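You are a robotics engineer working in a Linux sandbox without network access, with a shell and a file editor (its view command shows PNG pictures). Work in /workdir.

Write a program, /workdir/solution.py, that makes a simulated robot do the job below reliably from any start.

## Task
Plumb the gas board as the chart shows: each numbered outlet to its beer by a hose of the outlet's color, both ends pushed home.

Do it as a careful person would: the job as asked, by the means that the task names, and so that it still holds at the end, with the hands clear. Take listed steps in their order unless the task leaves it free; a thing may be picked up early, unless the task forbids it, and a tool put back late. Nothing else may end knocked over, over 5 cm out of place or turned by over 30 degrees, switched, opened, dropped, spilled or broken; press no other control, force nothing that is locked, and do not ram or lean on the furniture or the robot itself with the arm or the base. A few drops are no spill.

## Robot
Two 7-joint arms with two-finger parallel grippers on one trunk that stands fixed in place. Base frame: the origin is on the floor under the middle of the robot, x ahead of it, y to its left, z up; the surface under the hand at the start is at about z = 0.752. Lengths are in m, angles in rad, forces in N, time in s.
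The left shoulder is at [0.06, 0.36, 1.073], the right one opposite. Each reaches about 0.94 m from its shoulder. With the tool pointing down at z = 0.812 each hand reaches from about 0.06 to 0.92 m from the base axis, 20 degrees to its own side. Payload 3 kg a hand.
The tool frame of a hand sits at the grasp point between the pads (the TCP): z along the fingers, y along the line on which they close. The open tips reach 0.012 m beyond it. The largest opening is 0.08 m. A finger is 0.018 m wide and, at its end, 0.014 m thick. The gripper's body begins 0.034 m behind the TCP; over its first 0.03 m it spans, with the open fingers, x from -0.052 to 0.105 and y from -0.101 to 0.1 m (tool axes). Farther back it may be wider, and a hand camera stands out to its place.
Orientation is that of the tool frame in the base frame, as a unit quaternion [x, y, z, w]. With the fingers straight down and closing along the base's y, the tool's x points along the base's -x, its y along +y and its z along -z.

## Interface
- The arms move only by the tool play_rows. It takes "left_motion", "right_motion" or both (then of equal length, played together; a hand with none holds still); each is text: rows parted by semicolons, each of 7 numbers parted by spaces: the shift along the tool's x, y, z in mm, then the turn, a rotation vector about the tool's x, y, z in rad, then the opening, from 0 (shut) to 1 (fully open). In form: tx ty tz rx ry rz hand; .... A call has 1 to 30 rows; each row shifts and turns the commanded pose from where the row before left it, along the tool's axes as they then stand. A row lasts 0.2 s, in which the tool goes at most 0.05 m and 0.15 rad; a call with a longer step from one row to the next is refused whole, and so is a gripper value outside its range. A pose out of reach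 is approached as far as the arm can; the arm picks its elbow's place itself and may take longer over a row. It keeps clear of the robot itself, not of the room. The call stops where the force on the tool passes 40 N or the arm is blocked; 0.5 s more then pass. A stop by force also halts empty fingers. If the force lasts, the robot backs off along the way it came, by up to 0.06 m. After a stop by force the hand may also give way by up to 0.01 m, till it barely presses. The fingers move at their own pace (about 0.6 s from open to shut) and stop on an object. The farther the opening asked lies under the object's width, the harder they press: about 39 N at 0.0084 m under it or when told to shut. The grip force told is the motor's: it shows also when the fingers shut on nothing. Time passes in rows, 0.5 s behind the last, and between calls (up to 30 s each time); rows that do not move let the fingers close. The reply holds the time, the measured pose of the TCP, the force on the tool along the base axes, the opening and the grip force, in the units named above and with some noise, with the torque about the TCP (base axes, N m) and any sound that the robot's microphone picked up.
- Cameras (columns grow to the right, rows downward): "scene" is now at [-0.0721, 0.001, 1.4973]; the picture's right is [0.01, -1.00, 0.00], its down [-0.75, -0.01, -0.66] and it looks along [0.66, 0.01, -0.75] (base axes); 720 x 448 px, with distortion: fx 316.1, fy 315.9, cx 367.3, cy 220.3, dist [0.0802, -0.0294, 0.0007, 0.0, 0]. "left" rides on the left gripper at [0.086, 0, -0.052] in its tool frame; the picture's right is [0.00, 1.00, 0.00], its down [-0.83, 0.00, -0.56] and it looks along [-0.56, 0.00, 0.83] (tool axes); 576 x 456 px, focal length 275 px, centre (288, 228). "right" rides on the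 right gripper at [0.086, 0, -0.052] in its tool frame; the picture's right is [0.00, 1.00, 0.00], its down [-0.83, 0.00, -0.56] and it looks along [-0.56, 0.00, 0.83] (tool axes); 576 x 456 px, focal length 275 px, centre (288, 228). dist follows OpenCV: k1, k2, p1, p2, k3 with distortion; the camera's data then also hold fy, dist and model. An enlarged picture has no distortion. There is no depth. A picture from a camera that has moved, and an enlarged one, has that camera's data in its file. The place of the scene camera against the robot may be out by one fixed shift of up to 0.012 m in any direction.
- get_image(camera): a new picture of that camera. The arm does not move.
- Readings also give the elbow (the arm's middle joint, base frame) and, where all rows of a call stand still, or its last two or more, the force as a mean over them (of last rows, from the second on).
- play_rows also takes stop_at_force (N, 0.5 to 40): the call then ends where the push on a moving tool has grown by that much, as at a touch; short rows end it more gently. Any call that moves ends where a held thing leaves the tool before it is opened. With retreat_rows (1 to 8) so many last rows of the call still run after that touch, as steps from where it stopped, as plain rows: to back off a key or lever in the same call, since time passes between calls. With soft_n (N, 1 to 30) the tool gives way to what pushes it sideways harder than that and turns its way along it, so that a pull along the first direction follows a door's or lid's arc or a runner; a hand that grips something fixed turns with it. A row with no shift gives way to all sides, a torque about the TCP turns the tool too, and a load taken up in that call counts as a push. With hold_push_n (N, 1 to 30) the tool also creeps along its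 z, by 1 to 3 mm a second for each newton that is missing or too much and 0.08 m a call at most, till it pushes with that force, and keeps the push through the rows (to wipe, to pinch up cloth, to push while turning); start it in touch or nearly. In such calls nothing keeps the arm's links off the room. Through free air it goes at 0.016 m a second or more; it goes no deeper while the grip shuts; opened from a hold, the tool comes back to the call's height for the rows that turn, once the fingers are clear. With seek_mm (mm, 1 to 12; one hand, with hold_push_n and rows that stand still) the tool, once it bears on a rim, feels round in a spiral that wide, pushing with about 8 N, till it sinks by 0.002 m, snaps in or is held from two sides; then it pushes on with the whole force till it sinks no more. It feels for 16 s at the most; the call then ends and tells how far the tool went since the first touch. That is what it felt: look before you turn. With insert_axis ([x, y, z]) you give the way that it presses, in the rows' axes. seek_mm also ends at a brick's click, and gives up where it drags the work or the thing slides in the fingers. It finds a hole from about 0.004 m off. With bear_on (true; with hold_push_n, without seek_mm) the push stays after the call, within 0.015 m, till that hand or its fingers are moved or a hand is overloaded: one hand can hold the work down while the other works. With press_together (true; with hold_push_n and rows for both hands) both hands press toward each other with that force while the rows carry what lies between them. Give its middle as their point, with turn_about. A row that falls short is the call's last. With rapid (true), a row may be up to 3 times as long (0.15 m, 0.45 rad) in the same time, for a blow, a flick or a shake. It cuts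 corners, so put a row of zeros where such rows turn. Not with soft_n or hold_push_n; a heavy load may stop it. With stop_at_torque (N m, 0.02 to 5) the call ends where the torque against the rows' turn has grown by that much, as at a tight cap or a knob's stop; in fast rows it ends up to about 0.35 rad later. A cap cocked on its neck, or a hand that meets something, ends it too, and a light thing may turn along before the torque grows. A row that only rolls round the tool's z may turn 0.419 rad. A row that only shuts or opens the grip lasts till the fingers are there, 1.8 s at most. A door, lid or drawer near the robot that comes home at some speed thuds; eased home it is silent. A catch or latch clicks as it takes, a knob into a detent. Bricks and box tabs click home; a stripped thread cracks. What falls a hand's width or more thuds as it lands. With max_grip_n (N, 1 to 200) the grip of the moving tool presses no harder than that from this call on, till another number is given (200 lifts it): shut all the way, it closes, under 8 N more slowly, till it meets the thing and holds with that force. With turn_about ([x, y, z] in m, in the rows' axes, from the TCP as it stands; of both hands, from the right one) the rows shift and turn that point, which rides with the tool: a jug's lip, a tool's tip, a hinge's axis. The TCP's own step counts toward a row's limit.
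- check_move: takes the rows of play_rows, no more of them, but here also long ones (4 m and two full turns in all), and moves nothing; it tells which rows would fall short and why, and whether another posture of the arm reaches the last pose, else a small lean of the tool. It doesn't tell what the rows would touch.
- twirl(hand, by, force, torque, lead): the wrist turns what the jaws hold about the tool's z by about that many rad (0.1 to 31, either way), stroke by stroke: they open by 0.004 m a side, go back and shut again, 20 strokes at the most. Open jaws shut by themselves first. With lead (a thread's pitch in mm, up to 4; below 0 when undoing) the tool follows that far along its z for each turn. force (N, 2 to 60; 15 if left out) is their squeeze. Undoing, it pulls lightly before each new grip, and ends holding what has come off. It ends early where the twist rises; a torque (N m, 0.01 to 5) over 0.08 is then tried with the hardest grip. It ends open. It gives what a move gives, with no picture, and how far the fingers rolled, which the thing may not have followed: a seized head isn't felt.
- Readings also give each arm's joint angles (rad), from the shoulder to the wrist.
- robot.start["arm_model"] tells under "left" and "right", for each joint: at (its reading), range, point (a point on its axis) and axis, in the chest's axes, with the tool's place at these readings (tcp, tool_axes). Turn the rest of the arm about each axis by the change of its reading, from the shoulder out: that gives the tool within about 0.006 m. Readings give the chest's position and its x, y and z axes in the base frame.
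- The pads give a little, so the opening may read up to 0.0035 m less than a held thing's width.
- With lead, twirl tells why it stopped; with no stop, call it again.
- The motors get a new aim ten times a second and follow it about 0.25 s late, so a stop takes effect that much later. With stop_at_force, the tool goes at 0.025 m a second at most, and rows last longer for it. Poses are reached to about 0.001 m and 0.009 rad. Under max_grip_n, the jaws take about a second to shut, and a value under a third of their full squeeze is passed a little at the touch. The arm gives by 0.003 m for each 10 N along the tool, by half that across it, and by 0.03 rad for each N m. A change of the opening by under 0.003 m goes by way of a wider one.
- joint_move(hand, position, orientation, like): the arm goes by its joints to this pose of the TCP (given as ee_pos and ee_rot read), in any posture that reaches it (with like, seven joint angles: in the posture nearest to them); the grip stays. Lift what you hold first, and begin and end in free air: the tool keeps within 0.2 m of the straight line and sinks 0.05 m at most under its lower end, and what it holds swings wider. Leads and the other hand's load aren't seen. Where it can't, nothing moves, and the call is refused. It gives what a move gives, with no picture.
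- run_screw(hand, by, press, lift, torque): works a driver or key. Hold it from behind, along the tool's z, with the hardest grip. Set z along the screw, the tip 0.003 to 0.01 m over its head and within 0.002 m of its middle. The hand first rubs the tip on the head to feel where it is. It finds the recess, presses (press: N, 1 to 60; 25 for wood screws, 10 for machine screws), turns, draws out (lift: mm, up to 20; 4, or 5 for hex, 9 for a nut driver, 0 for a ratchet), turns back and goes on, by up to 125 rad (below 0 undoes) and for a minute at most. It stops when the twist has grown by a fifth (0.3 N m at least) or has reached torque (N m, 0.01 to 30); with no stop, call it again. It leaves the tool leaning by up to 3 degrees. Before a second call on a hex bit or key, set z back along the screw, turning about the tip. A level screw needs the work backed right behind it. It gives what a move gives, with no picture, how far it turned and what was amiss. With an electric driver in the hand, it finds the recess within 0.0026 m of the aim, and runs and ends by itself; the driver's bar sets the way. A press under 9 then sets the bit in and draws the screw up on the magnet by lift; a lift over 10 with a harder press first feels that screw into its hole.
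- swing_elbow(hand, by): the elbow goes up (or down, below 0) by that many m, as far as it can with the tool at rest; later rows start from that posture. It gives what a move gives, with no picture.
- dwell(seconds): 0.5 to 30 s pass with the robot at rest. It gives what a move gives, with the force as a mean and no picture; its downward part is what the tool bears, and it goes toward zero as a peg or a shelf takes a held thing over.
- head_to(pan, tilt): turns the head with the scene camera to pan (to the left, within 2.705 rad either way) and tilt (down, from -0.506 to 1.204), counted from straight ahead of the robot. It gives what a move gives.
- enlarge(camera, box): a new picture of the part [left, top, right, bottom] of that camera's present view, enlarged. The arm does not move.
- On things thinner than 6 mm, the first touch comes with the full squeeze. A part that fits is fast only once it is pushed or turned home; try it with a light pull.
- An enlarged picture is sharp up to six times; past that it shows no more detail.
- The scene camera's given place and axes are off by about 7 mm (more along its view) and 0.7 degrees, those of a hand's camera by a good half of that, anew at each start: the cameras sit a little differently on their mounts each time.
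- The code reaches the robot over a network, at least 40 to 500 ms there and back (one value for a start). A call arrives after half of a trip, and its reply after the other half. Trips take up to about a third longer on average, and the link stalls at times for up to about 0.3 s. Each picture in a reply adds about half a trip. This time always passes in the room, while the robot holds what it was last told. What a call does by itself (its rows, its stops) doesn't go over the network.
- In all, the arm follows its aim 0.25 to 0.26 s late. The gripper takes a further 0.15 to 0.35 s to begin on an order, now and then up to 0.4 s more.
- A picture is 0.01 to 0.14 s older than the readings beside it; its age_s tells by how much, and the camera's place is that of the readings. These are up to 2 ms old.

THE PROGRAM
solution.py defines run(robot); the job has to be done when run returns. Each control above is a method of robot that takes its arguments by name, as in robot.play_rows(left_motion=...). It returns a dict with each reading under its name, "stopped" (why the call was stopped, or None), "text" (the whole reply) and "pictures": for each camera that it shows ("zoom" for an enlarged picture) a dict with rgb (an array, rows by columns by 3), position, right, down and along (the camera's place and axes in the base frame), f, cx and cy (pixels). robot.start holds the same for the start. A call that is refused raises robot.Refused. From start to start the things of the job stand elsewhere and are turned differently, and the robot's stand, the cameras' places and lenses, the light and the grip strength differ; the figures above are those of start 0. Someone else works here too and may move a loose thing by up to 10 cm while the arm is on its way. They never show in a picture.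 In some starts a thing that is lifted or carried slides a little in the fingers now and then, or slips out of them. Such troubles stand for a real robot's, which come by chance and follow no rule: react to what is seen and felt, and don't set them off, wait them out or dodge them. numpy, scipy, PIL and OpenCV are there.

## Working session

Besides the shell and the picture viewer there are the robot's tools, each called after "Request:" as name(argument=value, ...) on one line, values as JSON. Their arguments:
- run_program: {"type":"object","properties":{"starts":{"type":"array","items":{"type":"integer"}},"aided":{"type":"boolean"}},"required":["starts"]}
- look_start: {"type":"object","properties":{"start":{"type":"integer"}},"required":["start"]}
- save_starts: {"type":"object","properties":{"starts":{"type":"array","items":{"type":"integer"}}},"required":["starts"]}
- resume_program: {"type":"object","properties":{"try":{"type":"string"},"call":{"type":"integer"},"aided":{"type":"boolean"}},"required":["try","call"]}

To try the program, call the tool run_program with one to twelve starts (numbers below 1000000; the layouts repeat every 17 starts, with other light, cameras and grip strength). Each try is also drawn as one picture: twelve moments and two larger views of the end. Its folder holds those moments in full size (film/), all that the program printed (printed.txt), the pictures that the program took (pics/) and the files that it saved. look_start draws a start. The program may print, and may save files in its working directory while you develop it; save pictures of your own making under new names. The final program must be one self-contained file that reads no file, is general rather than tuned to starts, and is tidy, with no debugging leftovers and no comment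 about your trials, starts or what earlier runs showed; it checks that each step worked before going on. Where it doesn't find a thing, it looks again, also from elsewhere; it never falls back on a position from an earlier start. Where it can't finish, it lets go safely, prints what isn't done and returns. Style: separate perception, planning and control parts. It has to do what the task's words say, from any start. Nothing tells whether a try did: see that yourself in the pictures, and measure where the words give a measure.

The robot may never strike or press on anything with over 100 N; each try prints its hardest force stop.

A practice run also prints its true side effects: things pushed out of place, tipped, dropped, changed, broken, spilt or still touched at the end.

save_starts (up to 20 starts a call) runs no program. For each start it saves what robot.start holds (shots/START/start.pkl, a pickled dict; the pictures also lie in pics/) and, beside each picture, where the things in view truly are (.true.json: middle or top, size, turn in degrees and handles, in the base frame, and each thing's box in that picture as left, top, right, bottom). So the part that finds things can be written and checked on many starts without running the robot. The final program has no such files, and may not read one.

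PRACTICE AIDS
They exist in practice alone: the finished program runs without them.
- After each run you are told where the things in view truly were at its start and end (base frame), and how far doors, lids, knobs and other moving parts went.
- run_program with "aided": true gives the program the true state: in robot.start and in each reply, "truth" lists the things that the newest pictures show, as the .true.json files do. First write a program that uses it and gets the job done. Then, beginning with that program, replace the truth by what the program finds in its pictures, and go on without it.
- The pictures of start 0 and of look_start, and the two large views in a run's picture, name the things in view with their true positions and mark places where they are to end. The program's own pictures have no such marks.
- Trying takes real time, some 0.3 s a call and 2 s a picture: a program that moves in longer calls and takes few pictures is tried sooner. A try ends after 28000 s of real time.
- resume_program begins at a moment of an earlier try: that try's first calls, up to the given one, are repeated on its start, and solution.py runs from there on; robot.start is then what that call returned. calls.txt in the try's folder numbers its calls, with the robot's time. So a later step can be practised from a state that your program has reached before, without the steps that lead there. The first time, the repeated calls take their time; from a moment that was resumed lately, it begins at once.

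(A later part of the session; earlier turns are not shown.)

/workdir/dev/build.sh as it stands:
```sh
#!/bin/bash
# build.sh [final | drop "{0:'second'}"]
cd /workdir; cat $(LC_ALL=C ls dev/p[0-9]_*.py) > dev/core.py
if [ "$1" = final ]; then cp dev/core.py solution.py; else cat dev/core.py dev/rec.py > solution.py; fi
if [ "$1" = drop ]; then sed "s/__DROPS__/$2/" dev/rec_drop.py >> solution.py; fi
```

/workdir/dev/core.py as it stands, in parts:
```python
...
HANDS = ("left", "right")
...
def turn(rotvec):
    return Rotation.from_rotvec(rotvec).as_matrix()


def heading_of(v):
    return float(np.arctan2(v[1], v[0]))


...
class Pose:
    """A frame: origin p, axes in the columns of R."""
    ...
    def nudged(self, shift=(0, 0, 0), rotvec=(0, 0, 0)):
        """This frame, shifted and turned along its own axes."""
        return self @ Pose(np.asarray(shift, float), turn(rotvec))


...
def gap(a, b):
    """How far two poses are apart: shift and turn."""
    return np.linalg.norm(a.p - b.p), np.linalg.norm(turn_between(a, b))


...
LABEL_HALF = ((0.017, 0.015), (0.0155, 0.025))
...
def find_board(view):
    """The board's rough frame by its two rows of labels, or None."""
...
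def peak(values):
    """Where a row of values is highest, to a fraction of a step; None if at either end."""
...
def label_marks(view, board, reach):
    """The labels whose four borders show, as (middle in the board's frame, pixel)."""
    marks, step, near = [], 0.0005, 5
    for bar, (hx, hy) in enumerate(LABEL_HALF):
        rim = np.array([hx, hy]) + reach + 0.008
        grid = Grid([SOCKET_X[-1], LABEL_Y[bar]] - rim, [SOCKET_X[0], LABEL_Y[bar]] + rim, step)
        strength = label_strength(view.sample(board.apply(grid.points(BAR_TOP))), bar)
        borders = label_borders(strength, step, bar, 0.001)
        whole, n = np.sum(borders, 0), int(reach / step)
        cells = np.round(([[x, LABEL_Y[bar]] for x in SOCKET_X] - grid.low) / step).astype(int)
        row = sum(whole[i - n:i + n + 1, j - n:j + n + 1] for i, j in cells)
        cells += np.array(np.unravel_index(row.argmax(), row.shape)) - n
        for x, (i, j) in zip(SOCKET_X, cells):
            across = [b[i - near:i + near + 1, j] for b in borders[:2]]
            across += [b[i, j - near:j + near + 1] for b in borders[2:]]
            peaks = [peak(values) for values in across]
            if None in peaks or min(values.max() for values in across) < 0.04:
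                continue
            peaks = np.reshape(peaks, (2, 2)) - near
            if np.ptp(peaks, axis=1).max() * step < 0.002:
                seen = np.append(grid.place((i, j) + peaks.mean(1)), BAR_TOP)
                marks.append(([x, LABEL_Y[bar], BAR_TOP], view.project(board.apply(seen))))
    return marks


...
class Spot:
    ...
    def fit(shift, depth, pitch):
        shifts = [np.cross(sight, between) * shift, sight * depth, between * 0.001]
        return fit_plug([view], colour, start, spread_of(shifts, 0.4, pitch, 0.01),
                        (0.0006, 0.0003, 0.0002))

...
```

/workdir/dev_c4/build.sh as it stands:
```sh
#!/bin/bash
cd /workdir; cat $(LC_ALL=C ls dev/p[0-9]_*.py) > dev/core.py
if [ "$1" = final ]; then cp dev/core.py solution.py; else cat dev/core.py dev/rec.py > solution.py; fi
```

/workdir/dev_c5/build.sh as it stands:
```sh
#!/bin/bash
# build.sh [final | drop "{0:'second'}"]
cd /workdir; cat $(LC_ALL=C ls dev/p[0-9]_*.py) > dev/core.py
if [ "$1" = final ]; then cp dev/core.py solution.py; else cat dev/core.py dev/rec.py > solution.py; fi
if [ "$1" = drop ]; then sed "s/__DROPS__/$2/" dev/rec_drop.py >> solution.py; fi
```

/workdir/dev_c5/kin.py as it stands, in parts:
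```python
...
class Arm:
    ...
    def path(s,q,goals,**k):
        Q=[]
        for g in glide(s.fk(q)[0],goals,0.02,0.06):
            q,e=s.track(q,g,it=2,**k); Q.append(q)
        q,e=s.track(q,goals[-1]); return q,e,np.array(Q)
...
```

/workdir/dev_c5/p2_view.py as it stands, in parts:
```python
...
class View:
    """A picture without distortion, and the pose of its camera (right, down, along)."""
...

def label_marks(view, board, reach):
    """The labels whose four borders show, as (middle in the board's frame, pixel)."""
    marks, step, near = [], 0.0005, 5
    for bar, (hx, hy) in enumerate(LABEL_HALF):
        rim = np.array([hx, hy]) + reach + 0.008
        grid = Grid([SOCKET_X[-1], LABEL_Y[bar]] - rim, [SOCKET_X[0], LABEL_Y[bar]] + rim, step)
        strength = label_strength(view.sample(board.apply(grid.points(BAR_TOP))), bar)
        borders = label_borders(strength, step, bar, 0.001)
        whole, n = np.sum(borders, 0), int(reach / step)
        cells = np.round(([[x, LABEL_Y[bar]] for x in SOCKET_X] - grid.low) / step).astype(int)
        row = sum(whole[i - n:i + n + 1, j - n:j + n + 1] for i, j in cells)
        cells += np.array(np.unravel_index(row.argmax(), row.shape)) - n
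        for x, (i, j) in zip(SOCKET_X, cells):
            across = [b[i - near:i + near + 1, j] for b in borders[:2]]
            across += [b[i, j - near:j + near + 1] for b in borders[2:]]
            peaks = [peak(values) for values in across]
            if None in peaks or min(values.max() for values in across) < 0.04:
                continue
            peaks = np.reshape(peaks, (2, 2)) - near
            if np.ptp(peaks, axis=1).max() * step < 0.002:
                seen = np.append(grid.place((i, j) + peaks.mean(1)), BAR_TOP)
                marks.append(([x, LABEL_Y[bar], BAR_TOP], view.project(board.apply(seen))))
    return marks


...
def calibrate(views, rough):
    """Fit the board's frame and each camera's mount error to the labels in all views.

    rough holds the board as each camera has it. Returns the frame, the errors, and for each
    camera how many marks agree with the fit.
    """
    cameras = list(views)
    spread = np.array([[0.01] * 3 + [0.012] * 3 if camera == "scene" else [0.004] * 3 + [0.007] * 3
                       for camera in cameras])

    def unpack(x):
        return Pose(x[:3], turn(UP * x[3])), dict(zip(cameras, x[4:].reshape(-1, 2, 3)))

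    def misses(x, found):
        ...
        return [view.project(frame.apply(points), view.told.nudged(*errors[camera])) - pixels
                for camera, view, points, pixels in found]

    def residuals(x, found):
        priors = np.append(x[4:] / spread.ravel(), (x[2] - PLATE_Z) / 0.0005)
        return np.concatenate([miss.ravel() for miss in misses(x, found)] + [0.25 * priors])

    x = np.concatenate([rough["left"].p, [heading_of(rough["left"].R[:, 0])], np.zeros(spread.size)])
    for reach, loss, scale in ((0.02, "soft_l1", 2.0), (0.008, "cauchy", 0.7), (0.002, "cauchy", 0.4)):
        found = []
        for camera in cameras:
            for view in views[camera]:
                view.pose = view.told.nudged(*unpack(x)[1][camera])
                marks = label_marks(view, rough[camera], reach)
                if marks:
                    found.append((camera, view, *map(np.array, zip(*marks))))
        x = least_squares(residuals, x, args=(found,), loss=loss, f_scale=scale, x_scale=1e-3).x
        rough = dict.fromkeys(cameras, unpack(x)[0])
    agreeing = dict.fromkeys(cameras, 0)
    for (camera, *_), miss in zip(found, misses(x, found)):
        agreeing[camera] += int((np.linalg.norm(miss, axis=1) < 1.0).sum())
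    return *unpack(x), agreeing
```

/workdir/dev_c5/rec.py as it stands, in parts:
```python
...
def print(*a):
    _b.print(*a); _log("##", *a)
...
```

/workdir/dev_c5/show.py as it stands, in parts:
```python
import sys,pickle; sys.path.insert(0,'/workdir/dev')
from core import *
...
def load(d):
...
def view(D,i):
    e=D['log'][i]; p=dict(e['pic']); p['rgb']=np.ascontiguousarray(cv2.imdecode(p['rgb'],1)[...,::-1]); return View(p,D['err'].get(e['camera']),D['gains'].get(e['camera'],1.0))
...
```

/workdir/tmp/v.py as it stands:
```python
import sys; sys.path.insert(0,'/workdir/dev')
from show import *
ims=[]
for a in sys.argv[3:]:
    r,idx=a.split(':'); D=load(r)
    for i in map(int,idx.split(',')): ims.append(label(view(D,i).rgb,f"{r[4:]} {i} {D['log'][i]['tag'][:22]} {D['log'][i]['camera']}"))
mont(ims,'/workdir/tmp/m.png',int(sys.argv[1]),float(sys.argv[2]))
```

Request:
run_program(starts=[48,49,54,55], aided=true)

```text
start 48: the program ran to its end; ended at 163 s after 97 calls; force stops 0; side effects: none; picture: runs/014_start48/film.png
truly, at the start (base frame, m): red gas hose middle [0.513, 0.322, 0.744]; red hose plug middle [0.466, 0.239, 0.748], turned 171.0 degrees; red hose plug middle [0.534, 0.229, 0.748], turned 171.0 degrees; red gas hose middle [0.568, -0.422, 0.744]; red hose plug middle [0.592, -0.329, 0.748], turned -35.0 degrees; red hose plug middle [0.647, -0.369, 0.748], turned -35.0 degrees; red gas hose middle [0.808, 0.346, 0.744]; red hose plug middle [0.766, 0.26, 0.748], turned 174.0 degrees; red hose plug middle [0.833, 0.253, 0.748], turned 174.0 degrees; red gas hose middle [0.702, -0.427, 0.744]; red hose plug middle [0.711, -0.331, 0.748], turned -26.0 degrees; red hose plug middle [0.772, -0.361,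 0.748], turned -26.0 degrees; blue gas hose middle [0.643, 0.376, 0.744]; blue hose plug middle [0.609, 0.287, 0.748], turned -180.0 degrees; blue hose plug middle [0.677, 0.287, 0.748], turned 180.0 degrees; blue gas hose middle [0.495, -0.375, 0.744]
truly, at the end (base frame, m): red gas hose middle [0.513, 0.322, 0.744]; red hose plug middle [0.466, 0.239, 0.748], turned 171.0 degrees; red hose plug middle [0.534, 0.229, 0.748], turned 171.0 degrees; red gas hose middle [0.568, -0.422, 0.744]; red hose plug middle [0.592, -0.329, 0.748], turned -35.0 degrees; red hose plug middle [0.647, -0.369, 0.748], turned -35.0 degrees; red gas hose middle [0.808, 0.346, 0.744]; red hose plug middle [0.766, 0.26, 0.748], turned 174.0 degrees; red hose plug middle [0.833, 0.253, 0.748], turned 174.0 degrees; red gas hose middle [0.702, -0.427, 0.744]; red hose plug middle [0.711, -0.331, 0.748], turned -26.0 degrees; red hose plug middle [0.772, -0.361, 0.748], turned -26.0 degrees; blue gas hose middle [0.643, 0.376, 0.744]; blue hose plug middle [0.609, 0.287, 0.748], turned -180.0 degrees; blue hose plug middle [0.677, 0.287, 0.748], turned 180.0 degrees; blue gas hose middle [0.495, -0.375, 0.744]
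Setback: the cameras don't agree on the board's place
Setback: the cameras don't agree on the board's place
Setback: the cameras don't agree on the board's place
Setback: the cameras don't agree on the board's place
Can't go on: the board and its chart weren't made out
Not done: no line is plumbed.

start 49: the program ran to its end; ended at 2510 s after 1158 calls; force stops 0; side effects: none; picture: runs/014_start49/film.png
truly, at the start (base frame, m): red gas hose middle [0.521, 0.354, 0.744]; red hose plug middle [0.466, 0.276, 0.748], turned 166.0 degrees; red hose plug middle [0.532, 0.259, 0.748], turned 165.0 degrees; red gas hose middle [0.635, -0.344, 0.744]; red hose plug middle [0.582, -0.264, 0.748], turned 13.0 degrees; red hose plug middle [0.648, -0.249, 0.748], turned 13.0 degrees; red gas hose middle [0.694, 0.396, 0.744]; red hose plug middle [0.709, 0.302, 0.748], turned -150.0 degrees; red hose plug middle [0.768, 0.336, 0.748], turned -150.0 degrees; red gas hose middle [0.738, -0.344, 0.744]; red hose plug middle [0.696, -0.258, 0.748], turned 5.0 degrees; red hose plug middle [0.764, -0.252, 0.748], turned 5.0 degrees; blue gas hose middle [0.603, 0.371, 0.744]; blue hose plug middle [0.572, 0.281, 0.748], turned -178.0 degrees; blue hose plug middle [0.64, 0.283, 0.748], turned -178.0 degrees; blue gas hose middle [0.488, -0.317, 0.744]
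truly, at the end (base frame, m): red gas hose middle [0.705, 0.006, 0.789]; red hose plug middle [0.72, 0.135, 0.782], turned 0.0 degrees; red hose plug middle [0.632, -0.095, 0.782], turned 180.0 degrees; red gas hose middle [0.587, -0.059, 0.793]; red hose plug middle [0.653, -0.007, 0.764], turned 155.0 degrees; red hose plug middle [0.656, -0.031, 0.762], turned 106.0 degrees; red gas hose middle [0.574, 0.013, 0.801]; red hose plug middle [0.5, -0.095, 0.782], turned -1.0 degrees; red hose plug middle [0.632, 0.136, 0.782], turned -1.0 degrees; red gas hose middle [0.735, 0.029, 0.782]; red hose plug middle [0.72, -0.095, 0.782], turned 180.0 degrees; red hose plug middle [0.676, 0.134, 0.782], turned 1.0 degrees; blue gas hose middle [0.529, 0.023, 0.808]; blue hose plug middle [0.544, -0.095, 0.782], turned 0.0 degrees; blue hose plug middle [0.5, 0.136, 0.782], turned 0.0 degrees; blue gas hose middle [0.615, 0.024, 0.795]
Setback: no plug is seen to hang still from the hose
The hose slipped out of the right hand.
Setback: no plug is seen to hang still from the hose
The hose slipped out of the left hand.
Setback: forced
The hose slipped out of the right hand.
Setback: no plug is seen to hang still from the hose
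The hose slipped out of the right hand.
Setback: no hose that is needed lies where it can be taken
Setback: no hose that is needed lies where it can be taken
Setback: no hose that is needed lies where it can be taken
Setback: no hose that is needed lies where it can be taken
Setback: no hose that is needed lies where it can be taken
Setback: no hose that is needed lies where it can be taken
Setback: no hose that is needed lies where it can be taken
Setback: no hose that is needed lies where it can be taken
Setback: no hose that is needed lies where it can be taken
Setback: no hose that is needed lies where it can be taken
Setback: no hose that is needed lies where it can be taken
Setback: no hose that is needed lies where it can be taken
Setback: no hose that is needed lies where it can be taken
Setback: no hose that is needed lies where it can be taken
Setback: no hose that is needed lies where it can be taken
Setback: no hose that is needed lies where it can be taken
Setback: no hose that is needed lies where it can be taken
Setback: no hose that is needed lies where it can be taken
Setback: no hose that is needed lies where it can be taken
Setback: no hose that is needed lies where it can be taken
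Setback: no hose that is needed lies where it can be taken
Setback: no hose that is needed lies where it can be taken
Not done: outlet 4 has 0 of its two plugs home.

start 54: the program ran to its end; ended at 951 s after 598 calls; force stops 0; side effects: none; picture: runs/014_start54/film.png
truly, at the start (base frame, m): red gas hose middle [0.534, 0.259, 0.744]; red hose plug middle [0.497, 0.171, 0.748], turned 178.0 degrees; red hose plug middle [0.565, 0.169, 0.748], turned 178.0 degrees; red gas hose middle [0.664, -0.486, 0.744]; red hose plug middle [0.631, -0.396, 0.748], turned -1.0 degrees; red hose plug middle [0.699, -0.397, 0.748], turned 0.0 degrees; red gas hose middle [0.741, 0.268, 0.744]; red hose plug middle [0.74, 0.172, 0.748], turned -160.0 degrees; red hose plug middle [0.803, 0.195, 0.748], turned -160.0 degrees; red gas hose middle [0.817, -0.438, 0.744]; red hose plug middle [0.744, -0.376, 0.748], turned 29.0 degrees; red hose plug middle [0.803, -0.343, 0.748], turned 29.0 degrees; blue gas hose middle [0.653, 0.266, 0.744]; blue hose plug middle [0.623, 0.176, 0.748], turned -177.0 degrees; blue hose plug middle [0.691, 0.179, 0.748], turned -178.0 degrees; blue gas hose middle [0.591, -0.418, 0.744]
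truly, at the end (base frame, m): red gas hose middle [0.756, -0.095, 0.789]; red hose plug middle [0.77, 0.035, 0.782], turned 0.0 degrees; red hose plug middle [0.682, -0.195, 0.782], turned 179.0 degrees; red gas hose middle [0.677, -0.081, 0.791]; red hose plug middle [0.638, -0.195, 0.782], turned 180.0 degrees; red hose plug middle [0.638, 0.035, 0.783], turned 2.0 degrees; red gas hose middle [0.638, -0.094, 0.792]; red hose plug middle [0.682, 0.035, 0.782], turned 0.0 degrees; red hose plug middle [0.55, -0.195, 0.782], turned 178.0 degrees; red gas hose middle [0.784, -0.071, 0.786]; red hose plug middle [0.77, -0.195, 0.782], turned 180.0 degrees; red hose plug middle [0.726, 0.035, 0.782], turned 1.0 degrees; blue gas hose middle [0.572, -0.079, 0.801]; blue hose plug middle [0.594, -0.195, 0.782], turned 0.0 degrees; blue hose plug middle [0.55, 0.035, 0.782], turned -1.0 degrees; blue gas hose middle [0.652, -0.081, 0.793]
Setback: no plug is seen to hang still from the hose
The hose slipped out of the right hand.
Setback: a move of the left and right hand was cut short
Setback: no plug is seen to hang still from the hose
The hose slipped out of the left hand.
Setback: forced
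The hose slipped out of the right hand.
Setback: no plug is seen to hang still from the hose
The hose slipped out of the right hand.
All lines are plumbed as the chart shows.

start 55: the program ran to its end; ended at 987 s after 568 calls; force stops 0; side effects: none; picture: runs/014_start55/film.png
truly, at the start (base frame, m): red gas hose middle [0.519, 0.351, 0.744]; red hose plug middle [0.459, 0.277, 0.748], turned 162.0 degrees; red hose plug middle [0.524, 0.256, 0.748], turned 162.0 degrees; red gas hose middle [0.619, -0.403, 0.744]; red hose plug middle [0.587, -0.312, 0.748], turned -2.0 degrees; red hose plug middle [0.655, -0.314, 0.748], turned -1.0 degrees; red gas hose middle [0.709, 0.314, 0.744]; red hose plug middle [0.686, 0.221, 0.748], turned -174.0 degrees; red hose plug middle [0.753, 0.229, 0.748], turned -173.0 degrees; red gas hose middle [0.717, -0.368, 0.744]; red hose plug middle [0.7, -0.274, 0.748], turned -11.0 degrees; red hose plug middle [0.767, -0.287, 0.748], turned -11.0 degrees; blue gas hose middle [0.62, 0.378, 0.744]; blue hose plug middle [0.599, 0.285, 0.748], turned -172.0 degrees; blue hose plug middle [0.666, 0.294, 0.748], turned -172.0 degrees; blue gas hose middle [0.476, -0.367, 0.744]
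truly, at the end (base frame, m): red gas hose middle [0.706, -0.045, 0.78]; red hose plug middle [0.72, 0.085, 0.782], turned 0.0 degrees; red hose plug middle [0.632, -0.145, 0.782], turned 180.0 degrees; red gas hose middle [0.702, -0.028, 0.807]; red hose plug middle [0.676, 0.085, 0.782], turned -1.0 degrees; red hose plug middle [0.72, -0.145, 0.782], turned 0.0 degrees; red gas hose middle [0.588, -0.046, 0.78]; red hose plug middle [0.632, 0.085, 0.782], turned 0.0 degrees; red hose plug middle [0.5, -0.145, 0.782], turned 179.0 degrees; red gas hose middle [0.629, -0.031, 0.781]; red hose plug middle [0.588, -0.145, 0.782], turned 179.0 degrees; red hose plug middle [0.589, 0.085, 0.781], turned 1.0 degrees; blue gas hose middle [0.522, -0.03, 0.804]; blue hose plug middle [0.544, -0.145, 0.782], turned 0.0 degrees; blue hose plug middle [0.5, 0.085, 0.782], turned 0.0 degrees; blue gas hose middle [0.631, -0.014, 0.776]
Setback: no plug is seen to hang still from the hose
The hose slipped out of the right hand.
Setback: no plug is seen to hang still from the hose
The hose slipped out of the right hand.
Setback: forced
The hose slipped out of the left hand.
Setback: no plug is seen to hang still from the hose
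The hose slipped out of the left hand.
Setback: a move of the left hand was cut short
Setback: a move of the left hand was cut short
Setback: a move of the left hand was cut short
All lines are plumbed as the chart shows.
```

```bash
cd /workdir; grep -E "calibrate|##|find_|REACH|STOP" runs/014_start48/log.txt | cut -c1-220; python3 tmp/v.py 5 0.6 014_start48:0,1,2,3,4,5,6,7,8,9; grep -h "calibrate" runs/01[134]_*/log.txt | cut -c1-140
```

```text
       calibrate 1.5s (array([ 0.6098, -0.0307,  0.7508]), {'scene': 12, 'left': 26, 'right': 1})
## Setback: the cameras don't agree on the board's place
       calibrate 1.0s (array([ 0.6099, -0.0308,  0.7512]), {'scene': 12, 'left': 28, 'right': 1})
## Setback: the cameras don't agree on the board's place
       calibrate 1.0s (array([ 0.6092, -0.0308,  0.7513]), {'scene': 12, 'left': 27, 'right': 1})
## Setback: the cameras don't agree on the board's place
       calibrate 1.0s (array([ 0.6105, -0.0307,  0.7515]), {'scene': 12, 'left': 30, 'right': 1})
## Setback: the cameras don't agree on the board's place
## Can't go on: the board and its chart weren't made out
## Not done: no line is plumbed.
       calibrate 1.2s (array([ 0.6099, -0.0304,  0.7516]), {'scene': 12, 'left': 24, 'right': 34})
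       calibrate 1.7s (array([ 0.6097, -0.1304,  0.7517]), {'scene': 12, 'left': 33, 'right': 32})
       calibrate 1.5s (array([ 0.6599, -0.0804,  0.7514]), {'scene': 12, 'left': 35, 'right': 34})
       calibrate 1.3s (array([ 0.61  , -0.03  ,  0.7518]), {'scene': 12, 'left': 29, 'right': 26})
       calibrate 1.3s (array([0.6598, 0.0197, 0.752 ]), {'scene': 12, 'left': 37, 'right': 23})
       calibrate 1.3s (array([ 0.66  , -0.0804,  0.7519]), {'scene': 12, 'left': 29, 'right': 31})
       calibrate 1.5s (array([0.66  , 0.0185, 0.7516]), {'scene': 12, 'left': 28, 'right': 28})
       calibrate 3.9s (array([ 0.6599, -0.0809,  0.7518]), {'scene': 12, 'left': 35, 'right': 29})
       calibrate 1.2s (array([ 0.6104, -0.0804,  0.7516]), {'scene': 12, 'left': 27, 'right': 26})
       calibrate 1.3s (array([0.6094, 0.0696, 0.7519]), {'scene': 12, 'left': 36, 'right': 32})
       calibrate 2.1s (array([ 0.6099, -0.0301,  0.7513]), {'scene': 12, 'left': 27, 'right': 36})
       calibrate 1.2s (array([0.6103, 0.0694, 0.7518]), {'scene': 12, 'left': 37, 'right': 31})
       calibrate 1.1s (array([ 0.6098, -0.1306,  0.7515]), {'scene': 12, 'left': 34, 'right': 37})
       calibrate 1.0s (array([ 0.6599, -0.0804,  0.7516]), {'scene': 12, 'left': 35, 'right': 33})
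       calibrate 1.1s (array([0.6094, 0.0704, 0.752 ]), {'scene': 12, 'left': 29, 'right': 37})
       calibrate 1.5s (array([ 0.6098, -0.0307,  0.7508]), {'scene': 12, 'left': 26, 'right': 1})
       calibrate 1.0s (array([ 0.6099, -0.0308,  0.7512]), {'scene': 12, 'left': 28, 'right': 1})
       calibrate 1.0s (array([ 0.6092, -0.0308,  0.7513]), {'scene': 12, 'left': 27, 'right': 1})
       calibrate 1.0s (array([ 0.6105, -0.0307,  0.7515]), {'scene': 12, 'left': 30, 'right': 1})
       calibrate 1.1s (array([0.6101, 0.0194, 0.7517]), {'scene': 12, 'left': 38, 'right': 37})
       calibrate 1.7s (array([ 0.6599, -0.0807,  0.7515]), {'scene': 12, 'left': 34, 'right': 31})
       calibrate 1.1s (array([ 0.6101, -0.0301,  0.7521]), {'scene': 12, 'left': 37, 'right': 35})
```

View /workdir/tmp/m.png

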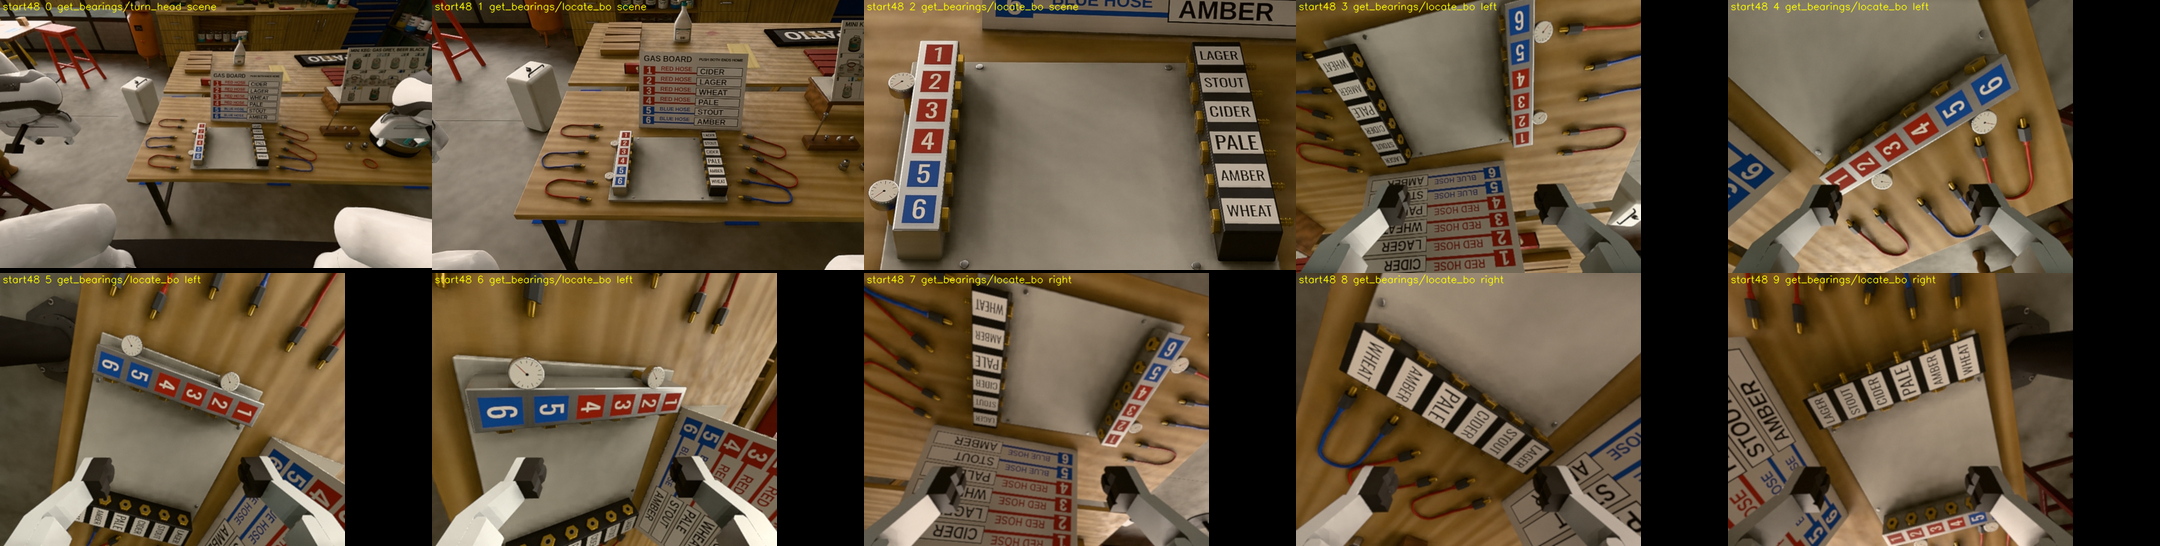

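```bash
cd /workdir; cat > tmp/c1.py <<'E'
import sys,inspect; sys.path.insert(0,'/workdir/dev')
from show import *
import core
D=load('014_start48'); B=Pose(np.array([0.61,-0.03,0.752]),np.eye(3))
for i in range(2,11):
    v=view(D,i); b=find_board(v) if i in (2,3,7) else None
    print(i,D['log'][i]['camera'],b and (b.p,heading_of(b.R[:,0])),[len(label_marks(v,B,r)) for r in (0.02,0.008)])
src=inspect.getsource(core.label_marks).replace("            peaks = [peak(values) for values in across]\n","            peaks = [peak(values) for values in across]; print(bar,round(x,3),[p and round(float(p)-5,1) for p in peaks],[round(float(v.max()),3) for v in across])\n")
exec(src,core.__dict__)
core.label_marks(view(D,8),B,0.02); print(); core.label_marks(view(D,7),B,0.02)
E
python3 tmp/c1.py
```

```text
2 scene (array([ 0.628, -0.046,  0.752]), 0.0) [7, 0]
3 left (array([ 0.61 , -0.031,  0.752]), 0.0) [9, 9]
4 left None [3, 3]
5 left None [8, 8]
6 left None [5, 5]
7 right (array([ 0.613, -0.031,  0.752]), 0.0) [0, 0]
8 right None [0, 0]
9 right None [0, 0]
10 right None [0, 0]
0 0.11 [None, None, None, None] [0.0, 0.0, 0.0, 0.0]
0 0.066 [None, None, None, None] [0.0, 0.0, 0.0, 0.0]
0 0.022 [None, None, None, None] [0.0, 0.0, 0.0, 0.0]
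0 -0.022 [None, None, None, None] [0.0, 0.0, 0.0, 0.0]
0 -0.066 [None, None, None, None] [0.0, 0.0, 0.0, 0.0]
0 -0.11 [None, None, None, None] [0.0, 0.0, 0.0, 0.0]
1 0.11 [None, None, 0.8, None] [0.01, 0.163, 0.198, 0.197]
1 0.066 [None, None, 0.7, None] [0.1, 0.284, 0.218, 0.23]
1 0.022 [None, 1.7, 0.6, None] [0.294, 0.321, 0.252, 0.25]
1 -0.022 [2.3, -1.4, 0.6, None] [0.336, 0.351, 0.279, 0.272]
1 -0.066 [-1.2, -4.4, 0.6, None] [0.357, 0.365, 0.309, 0.264]
1 -0.11 [None, None, 0.5, None] [0.365, 0.214, 0.331, 0.272]

0 0.11 [3.0, None, -2.8, 4.3] [0.125, 0.091, 0.151, 0.16]
0 0.066 [2.2, None, -2.6, 3.5] [0.136, 0.147, 0.177, 0.184]
0 0.022 [1.2, 4.3, -2.4, 2.6] [0.177, 0.212, 0.196, 0.208]
0 -0.022 [-0.2, 2.3, -2.0, 2.0] [0.225, 0.25, 0.219, 0.231]
0 -0.066 [-2.3, 1.5, -3.0, 2.5] [0.272, 0.337, 0.312, 0.327]
0 -0.11 [-3.8, -0.4, -3.1, 1.9] [0.366, 0.404, 0.347, 0.363]
1 0.11 [None, 3.5, None, -1.7] [0.066, 0.184, 0.174, 0.164]
1 0.066 [None, 2.2, None, -2.3] [0.118, 0.207, 0.193, 0.226]
1 0.022 [None, 0.7, None, -1.7] [0.2, 0.242, 0.221, 0.248]
1 -0.022 [4.2, -0.7, None, -2.4] [0.254, 0.28, 0.244, 0.258]
1 -0.066 [1.8, -2.2, None, -1.7] [0.287, 0.309, 0.242, 0.291]
1 -0.11 [-0.5, -3.6, 4.4, -1.6] [0.317, 0.337, 0.257, 0.284]
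```

```bash
cd /workdir; python3 - <<'E'
def sub(path, old, new):
    s=open(path).read(); assert s.count(old)==1,(path,old,s.count(old)); open(path,'w').write(s.replace(old,new))
P='dev/p2_view.py'
sub(P,'''def label_marks(view, board, reach):
    """The labels whose four borders show, as (middle in the board's frame, pixel)."""
    marks, step, near = [], 0.0005, 5
    for bar, (hx, hy) in enumerate(LABEL_HALF):
        rim = np.array([hx, hy]) + reach + 0.008
''','''def label_marks(view, board, reach, slack):
    """The labels whose four borders show, as (middle in the board's frame, pixel).

    A row of labels may be out of place by the reach, and a label's borders by the slack.
    """
    marks, step = [], 0.0005
    near = int(slack / step)
    for bar, (hx, hy) in enumerate(LABEL_HALF):
        rim = np.array([hx, hy]) + reach + slack + 0.004
''')
sub(P,'.max() * step < 0.002:','.max() < near:')
sub(P,'''    for reach, loss, scale in ((0.02, "soft_l1", 2.0), (0.008, "cauchy", 0.7), (0.002, "cauchy", 0.4)):
''','''    for reach, slack, loss, scale in ((0.02, 0.007, "soft_l1", 2.0), (0.02, 0.005, "soft_l1", 1.0),
                                      (0.008, 0.004, "cauchy", 0.7), (0.002, 0.003, "cauchy", 0.4)):
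''')
sub(P,'label_marks(view, rough[camera], reach)','label_marks(view, rough[camera], reach, slack)')
E
bash dev/build.sh
cat > tmp/c2.py <<'E'
import sys,glob; sys.path.insert(0,'/workdir/dev')
from show import *
from multiprocessing import Pool
def raw(D,i,extra,blur):
    e=D['log'][i]; p=dict(e['pic']); im=np.ascontiguousarray(cv2.imdecode(p['rgb'],1)[...,::-1])
    if blur: im=(255*cv2.GaussianBlur((im/255.)**2.2,(0,0),blur)**(1/2.2)).astype(np.uint8)
    p['rgb']=im; v=View(p); v.told=v.pose=v.told@extra; return v
def one(r):
    D=load(r); out=[]; rng=np.random.default_rng(abs(hash(r))%1000); ref=None
    for k in range(int(sys.argv[1])):
        ex={c:Pose(np.zeros(3),np.eye(3)) if k==0 else Pose(rng.normal(0,0.004,3),turn(rng.normal(0,0.007,3))) for c in ('scene','left','right')}
        blur=0 if k==0 else rng.choice([0,0.7])
        V={c:[raw(D,i,ex[c],blur) for i in idx] for c,idx in (('scene',[2]),('left',[3,4,5,6]),('right',[7,8,9,10]))}
        b=find_board(raw(D,1,ex['scene'],blur))
        if b is None: out.append('   no board'); continue
        rough={'scene':b}
        for h in HANDS: b=rough[h]=find_board(V[h][0]) or b
        B,err,ag=calibrate(V,rough)
        cams={c:V[c][0].told.nudged(*err[c]) for c in V}
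        if k==0:
            ref=cams; d=B.p-np.array([round(B.p[0]-0.01,2)+0.01,round(B.p[1],2),0.752])
            old=[np.round(1000*np.linalg.norm(err[c][0]-D['err'][c][0]),1) for c in D['err']]
            out.append(f"{r} {np.round(1000*d,1)} {list(ag.values())} mount {[np.round(1000*err[h][0],1).tolist() for h in HANDS]} vs old {list(map(float,old))}")
        else:
            dev=max(gap(cams[h],ref[h])[0] for h in HANDS)
            if dev>0.0012 or ag['scene']<10 or min(ag[h] for h in HANDS)<20: out.append(f"     blur {blur} dev {1000*dev:.1f} {list(ag.values())}")
    return '\n'.join(out)
if __name__=='__main__':
    rs=[d.split('/')[-1] for d in sorted(glob.glob('runs/011_*')+glob.glob('runs/014_*'))]
    with Pool(3) as p:
        for o in p.imap(one,rs): print(o,flush=True)
E
nproc; OMP_NUM_THREADS=1 timeout 570 python3 tmp/c2.py 8
```

```text
2
011_start34 [-0.1 -0.5 -0.5] [12, 28, 36] mount [[-1.5, -0.8, 2.2], [1.2, -3.7, -10.0]] vs old [0.3, 1.8, 0.1]
     blur 0.7 dev 1.8 [12, 25, 32]
011_start35 [-0.3 -0.4 -0.3] [12, 35, 33] mount [[2.1, -0.6, -9.8], [0.9, -2.8, 1.0]] vs old [0.0, 0.1, 0.0]
011_start37 [-0.1 -0.4 -0.6] [12, 37, 36] mount [[5.3, -3.0, -1.0], [-3.3, -0.8, 3.9]] vs old [0.1, 0.1, 0.1]
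011_start38 [-0.   0.  -0.2] [12, 29, 31] mount [[-3.0, -7.6, 1.7], [1.5, -0.8, 3.5]] vs old [0.0, 0.0, 0.0]
     blur 0.0 dev 47.2 [12, 2, 31]
     blur 0.7 dev 17.0 [12, 0, 29]
011_start39 [-0.2 -0.2  0.1] [12, 37, 31] mount [[-0.4, -0.1, 1.4], [-1.5, -0.6, -1.6]] vs old [0.1, 0.1, 0.4]
011_start40 [ 0.  -0.4 -0.2] [12, 30, 35] mount [[-1.0, -2.9, -0.2], [-1.1, 0.1, 2.0]] vs old [0.1, 0.1, 0.2]
011_start41 [-0.  -1.5 -0.5] [12, 34, 32] mount [[0.6, 2.7, -1.0], [0.1, 0.1, -3.3]] vs old [0.2, 0.1, 0.2]
011_start43 [-0.1 -0.9 -0.1] [12, 37, 33] mount [[4.3, 2.1, -4.0], [-1.4, 0.1, 0.4]] vs old [0.1, 0.1, 0.0]
011_start44 [ 0.4 -0.4 -0.3] [12, 35, 30] mount [[5.9, -1.7, 3.3], [6.9, 1.1, -2.7]] vs old [0.1, 0.1, 0.2]
011_start45 [-0.6 -0.4 -0.1] [12, 38, 32] mount [[3.1, -2.2, -2.8], [2.3, -1.5, -2.5]] vs old [0.0, 0.1, 0.0]
011_start46 [-0.1 -0.9 -0.6] [12, 35, 31] mount [[-1.4, 0.9, 2.5], [1.3, -2.9, 9.9]] vs old [1.7, 1.1, 1.3]
     blur 0.7 dev 1.3 [12, 26, 34]
     blur 0.0 dev 25.0 [12, 36, 1]
     blur 0.7 dev 1.3 [12, 25, 34]
     blur 0.7 dev 1.3 [12, 26, 34]
     blur 0.7 dev 1.3 [12, 25, 34]
011_start47 [ 0.3 -0.6 -0.2] [12, 37, 34] mount [[-0.5, -0.0, -3.9], [1.7, -0.2, -1.5]] vs old [0.0, 0.0, 0.0]
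014_start48 [ 0.1 -0.6 -0.4] [12, 36, 26] mount [[-2.1, 1.8, -2.9], [1.3, -0.9, 6.5]] vs old []
014_start49 [ 0.1 -0.5 -0.3] [12, 38, 38] mount [[1.3, 4.3, -0.0], [-0.5, -3.1, -7.4]] vs old [0.0, 0.1, 0.1]
     blur 0.7 dev 12.9 [12, 36, 0]
014_start54 [-0.1 -0.7 -0.6] [12, 35, 34] mount [[-2.1, -0.2, -6.8], [-0.7, -3.7, 10.1]] vs old [0.1, 0.1, 0.2]
014_start55 [ 0.1 -0.1  0.1] [12, 37, 36] mount [[0.7, 0.8, 2.0], [-2.8, 2.2, -2.8]] vs old [0.0, 0.0, 0.1]
```

```bash
cd /workdir; python3 - <<'E'
def sub(path, old, new):
    s=open(path).read(); assert s.count(old)==1,(path,old,s.count(old)); open(path,'w').write(s.replace(old,new))
P='dev/p2_view.py'
sub(P,'''    for reach, slack, loss, scale in ((0.02, 0.007, "soft_l1", 2.0), (0.02, 0.005, "soft_l1", 1.0),
                                      (0.008, 0.004, "cauchy", 0.7), (0.002, 0.003, "cauchy", 0.4)):
        found = []
        for camera in cameras:
            for view in views[camera]:
''','''    for most_views, reach, slack, loss, scale in ((1, 0.012, 0.007, "soft_l1", 1.0),
                                                  (None, 0.018, 0.005, "soft_l1", 1.0),
                                                  (None, 0.008, 0.004, "cauchy", 0.7),
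                                                  (None, 0.002, 0.0025, "cauchy", 0.4)):
        found = []
        for camera in cameras:
            for view in views[camera][:most_views]:
''')
sub(P,'''    rough holds the board as each camera has it. Returns the frame, the errors, and for each
    camera how many marks agree with the fit.
''','''    rough holds the board as each camera's first view has it; the fit begins with those views.
    Returns the frame, the errors, and for each camera how many marks agree with the fit.
''')
E
bash dev/build.sh; sed -i 's/abs(hash(r))%1000/int(r[-2:])/; s/Pool(3)/Pool(2)/; s/normal(0,0.004,3)/normal(0,0.005,3)/;s/normal(0,0.007,3)/normal(0,0.009,3)/' tmp/c2.py; OMP_NUM_THREADS=1 timeout 570 python3 tmp/c2.py 12
```

```text
011_start34 [-0.1 -0.5 -0.5] [12, 25, 35] mount [[-1.5, -0.8, 2.2], [1.2, -3.7, -10.0]] vs old [0.3, 1.8, 0.1]
011_start35 [-0.3 -0.4 -0.3] [12, 35, 33] mount [[2.1, -0.6, -9.8], [0.9, -2.8, 1.0]] vs old [0.0, 0.1, 0.0]
     blur 0.0 dev 0.0 [1, 35, 33]
011_start37 [-0.1 -0.4 -0.6] [12, 36, 35] mount [[5.3, -3.0, -1.0], [-3.4, -0.8, 3.9]] vs old [0.0, 0.1, 0.0]
     blur 0.7 dev 21.0 [12, 32, 1]
011_start38 [-0.   0.  -0.2] [12, 29, 29] mount [[-3.0, -7.5, 1.7], [1.5, -0.8, 3.5]] vs old [0.0, 0.0, 0.0]
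     blur 0.0 dev 9.5 [12, 4, 29]
011_start39 [-0.2 -0.3  0.1] [12, 37, 30] mount [[-0.4, -0.1, 1.5], [-1.4, -0.6, -1.6]] vs old [0.1, 0.1, 0.3]
011_start40 [ 0.  -0.4 -0.2] [12, 30, 35] mount [[-1.0, -2.9, -0.2], [-1.1, 0.1, 2.0]] vs old [0.1, 0.1, 0.2]
     blur 0.7 dev 20.6 [12, 3, 28]
011_start41 [-0.  -1.5 -0.5] [12, 32, 28] mount [[0.6, 2.7, -1.0], [0.1, 0.2, -3.3]] vs old [0.1, 0.1, 0.1]
011_start43 [-0.1 -0.9 -0.2] [12, 35, 32] mount [[4.2, 2.0, -4.0], [-1.4, 0.1, 0.5]] vs old [0.0, 0.0, 0.0]
011_start44 [ 0.4 -0.4 -0.4] [12, 33, 28] mount [[5.9, -1.7, 3.4], [7.0, 1.1, -2.6]] vs old [0.1, 0.1, 0.1]
011_start45 [-0.6 -0.4 -0.1] [12, 38, 32] mount [[3.1, -2.2, -2.8], [2.3, -1.5, -2.5]] vs old [0.0, 0.1, 0.0]
011_start46 [-0.1 -0.9 -0.6] [12, 35, 31] mount [[-1.4, 0.9, 2.5], [1.3, -2.9, 9.9]] vs old [1.7, 1.1, 1.3]
     blur 0.7 dev 1.3 [12, 23, 31]
     blur 0.7 dev 1.3 [12, 23, 31]
     blur 0.7 dev 1.3 [12, 23, 31]
     blur 0.7 dev 12.0 [12, 29, 2]
011_start47 [ 0.3 -0.6 -0.2] [12, 37, 34] mount [[-0.5, -0.0, -3.9], [1.7, -0.2, -1.5]] vs old [0.0, 0.0, 0.0]
```

```bash
cd /workdir; cat > tmp/c3.py <<'E'
import sys; sys.argv=[0,12]; sys.path.insert(0,'/workdir/tmp')
from c2 import *
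import core
lm=core.label_marks
for r in ('011_start38','011_start37','011_start40'):
    D=load(r); rng=np.random.default_rng(int(r[-2:]))
    for k in range(1,12):
        ex={c:Pose(rng.normal(0,0.005,3),turn(rng.normal(0,0.009,3))) for c in ('scene','left','right')}
        blur=rng.choice([0,0.7])
        tot={h:D['err'][h][0]-ex[h].p for h in HANDS}
        if max(np.linalg.norm(t) for t in tot.values())<0.011: continue
        V={c:[raw(D,i,ex[c],blur) for i in idx] for c,idx in (('scene',[2]),('left',[3,4,5,6]),('right',[7,8,9,10]))}
        b=find_board(raw(D,1,ex['scene'],blur)); rough={'scene':b}
        for h in HANDS: b=rough[h]=find_board(V[h][0]) or b
        cnt=[]
        def spy(*a):
            m=lm(*a); cnt.append(len(m)); return m
        core.label_marks=spy
        B,err,ag=calibrate(V,rough)
        print(r,k,blur,{h:np.round(1000*tot[h]) for h in HANDS},list(ag.values()))
        if min(ag.values())<10: print('    ',{c:(np.round(1000*(b.p-D['board'].p)),round(heading_of(b.R[:,0]),2)) for c,b in rough.items()},cnt[:3],cnt[3:12],cnt[12:21])
E
OMP_NUM_THREADS=1 timeout 570 python3 tmp/c3.py
```

```text
011_start38 1 0.7 {'left': array([  3., -12.,   1.]), 'right': array([4., 2., 3.])} [12, 24, 25]
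011_start38 2 0.7 {'left': array([-10., -10.,  -1.]), 'right': array([9., 1., 5.])} [12, 24, 25]
011_start38 3 0.0 {'left': array([ -6., -16.,   6.]), 'right': array([ 3., -6.,  6.])} [12, 29, 29]
011_start38 5 0.7 {'left': array([ -2., -14.,  -4.]), 'right': array([ 1., -6.,  4.])} [12, 24, 25]
011_start38 6 0.0 {'left': array([  2., -11.,  -6.]), 'right': array([-10.,  -0.,  -1.])} [12, 29, 29]
011_start38 8 0.0 {'left': array([ -0., -14.,  -1.]), 'right': array([-1.,  0., -2.])} [12, 29, 29]
011_start38 9 0.0 {'left': array([ 4., -9.,  3.]), 'right': array([-2.,  7., 10.])} [12, 4, 29]
     {'scene': (array([ 6., -4.,  0.]), 0.0), 'left': (array([34., -6.,  0.]), -0.13), 'right': (array([-9., 11.,  0.]), 0.0)} [12, 6, 12] [12, 4, 3, 2, 1, 12, 6, 11, 9] [12, 3, 2, 0, 1, 11, 6, 11, 6]
011_start38 10 0.7 {'left': array([ 2., -4.,  6.]), 'right': array([13.,  5.,  7.])} [12, 24, 25]
011_start37 1 0.7 {'left': array([18.,  5., -4.]), 'right': array([-9., -1., 11.])} [12, 31, 30]
011_start37 3 0.7 {'left': array([  1.,   2., -12.]), 'right': array([-0., -2., 13.])} [12, 32, 1]
     {'scene': (array([10., 10.,  1.]), 0.0), 'left': (array([-5., -8.,  1.]), 0.0), 'right': (array([-20.,  15.,   1.]), -0.13)} [12, 10, 3] [12, 12, 6, 11, 6, 3, 0, 3, 1] [12, 12, 6, 11, 6, 1, 1, 3, 1]
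011_start37 4 0.0 {'left': array([  1., -14.,   3.]), 'right': array([-7.,  8., -3.])} [12, 36, 35]
011_start37 8 0.0 {'left': array([-4.,  0., -3.]), 'right': array([-10.,   7.,   5.])} [12, 36, 35]
011_start40 2 0.0 {'left': array([ 1., -1., -8.]), 'right': array([-5.,  6., 14.])} [12, 30, 35]
011_start40 3 0.7 {'left': array([-5., 10., -7.]), 'right': array([ 3., -0.,  2.])} [12, 29, 28]
011_start40 5 0.7 {'left': array([  0., -10.,  -5.]), 'right': array([-0., -6., -2.])} [12, 29, 28]
011_start40 6 0.0 {'left': array([-12.,  -4.,  -0.]), 'right': array([-1., -4.,  8.])} [12, 30, 35]
011_start40 9 0.0 {'left': array([ -2., -12.,  -6.]), 'right': array([-2., -5., -4.])} [12, 30, 35]
011_start40 11 0.0 {'left': array([-14.,   0.,  -9.]), 'right': array([-7.,  5.,  3.])} [12, 30, 35]
```

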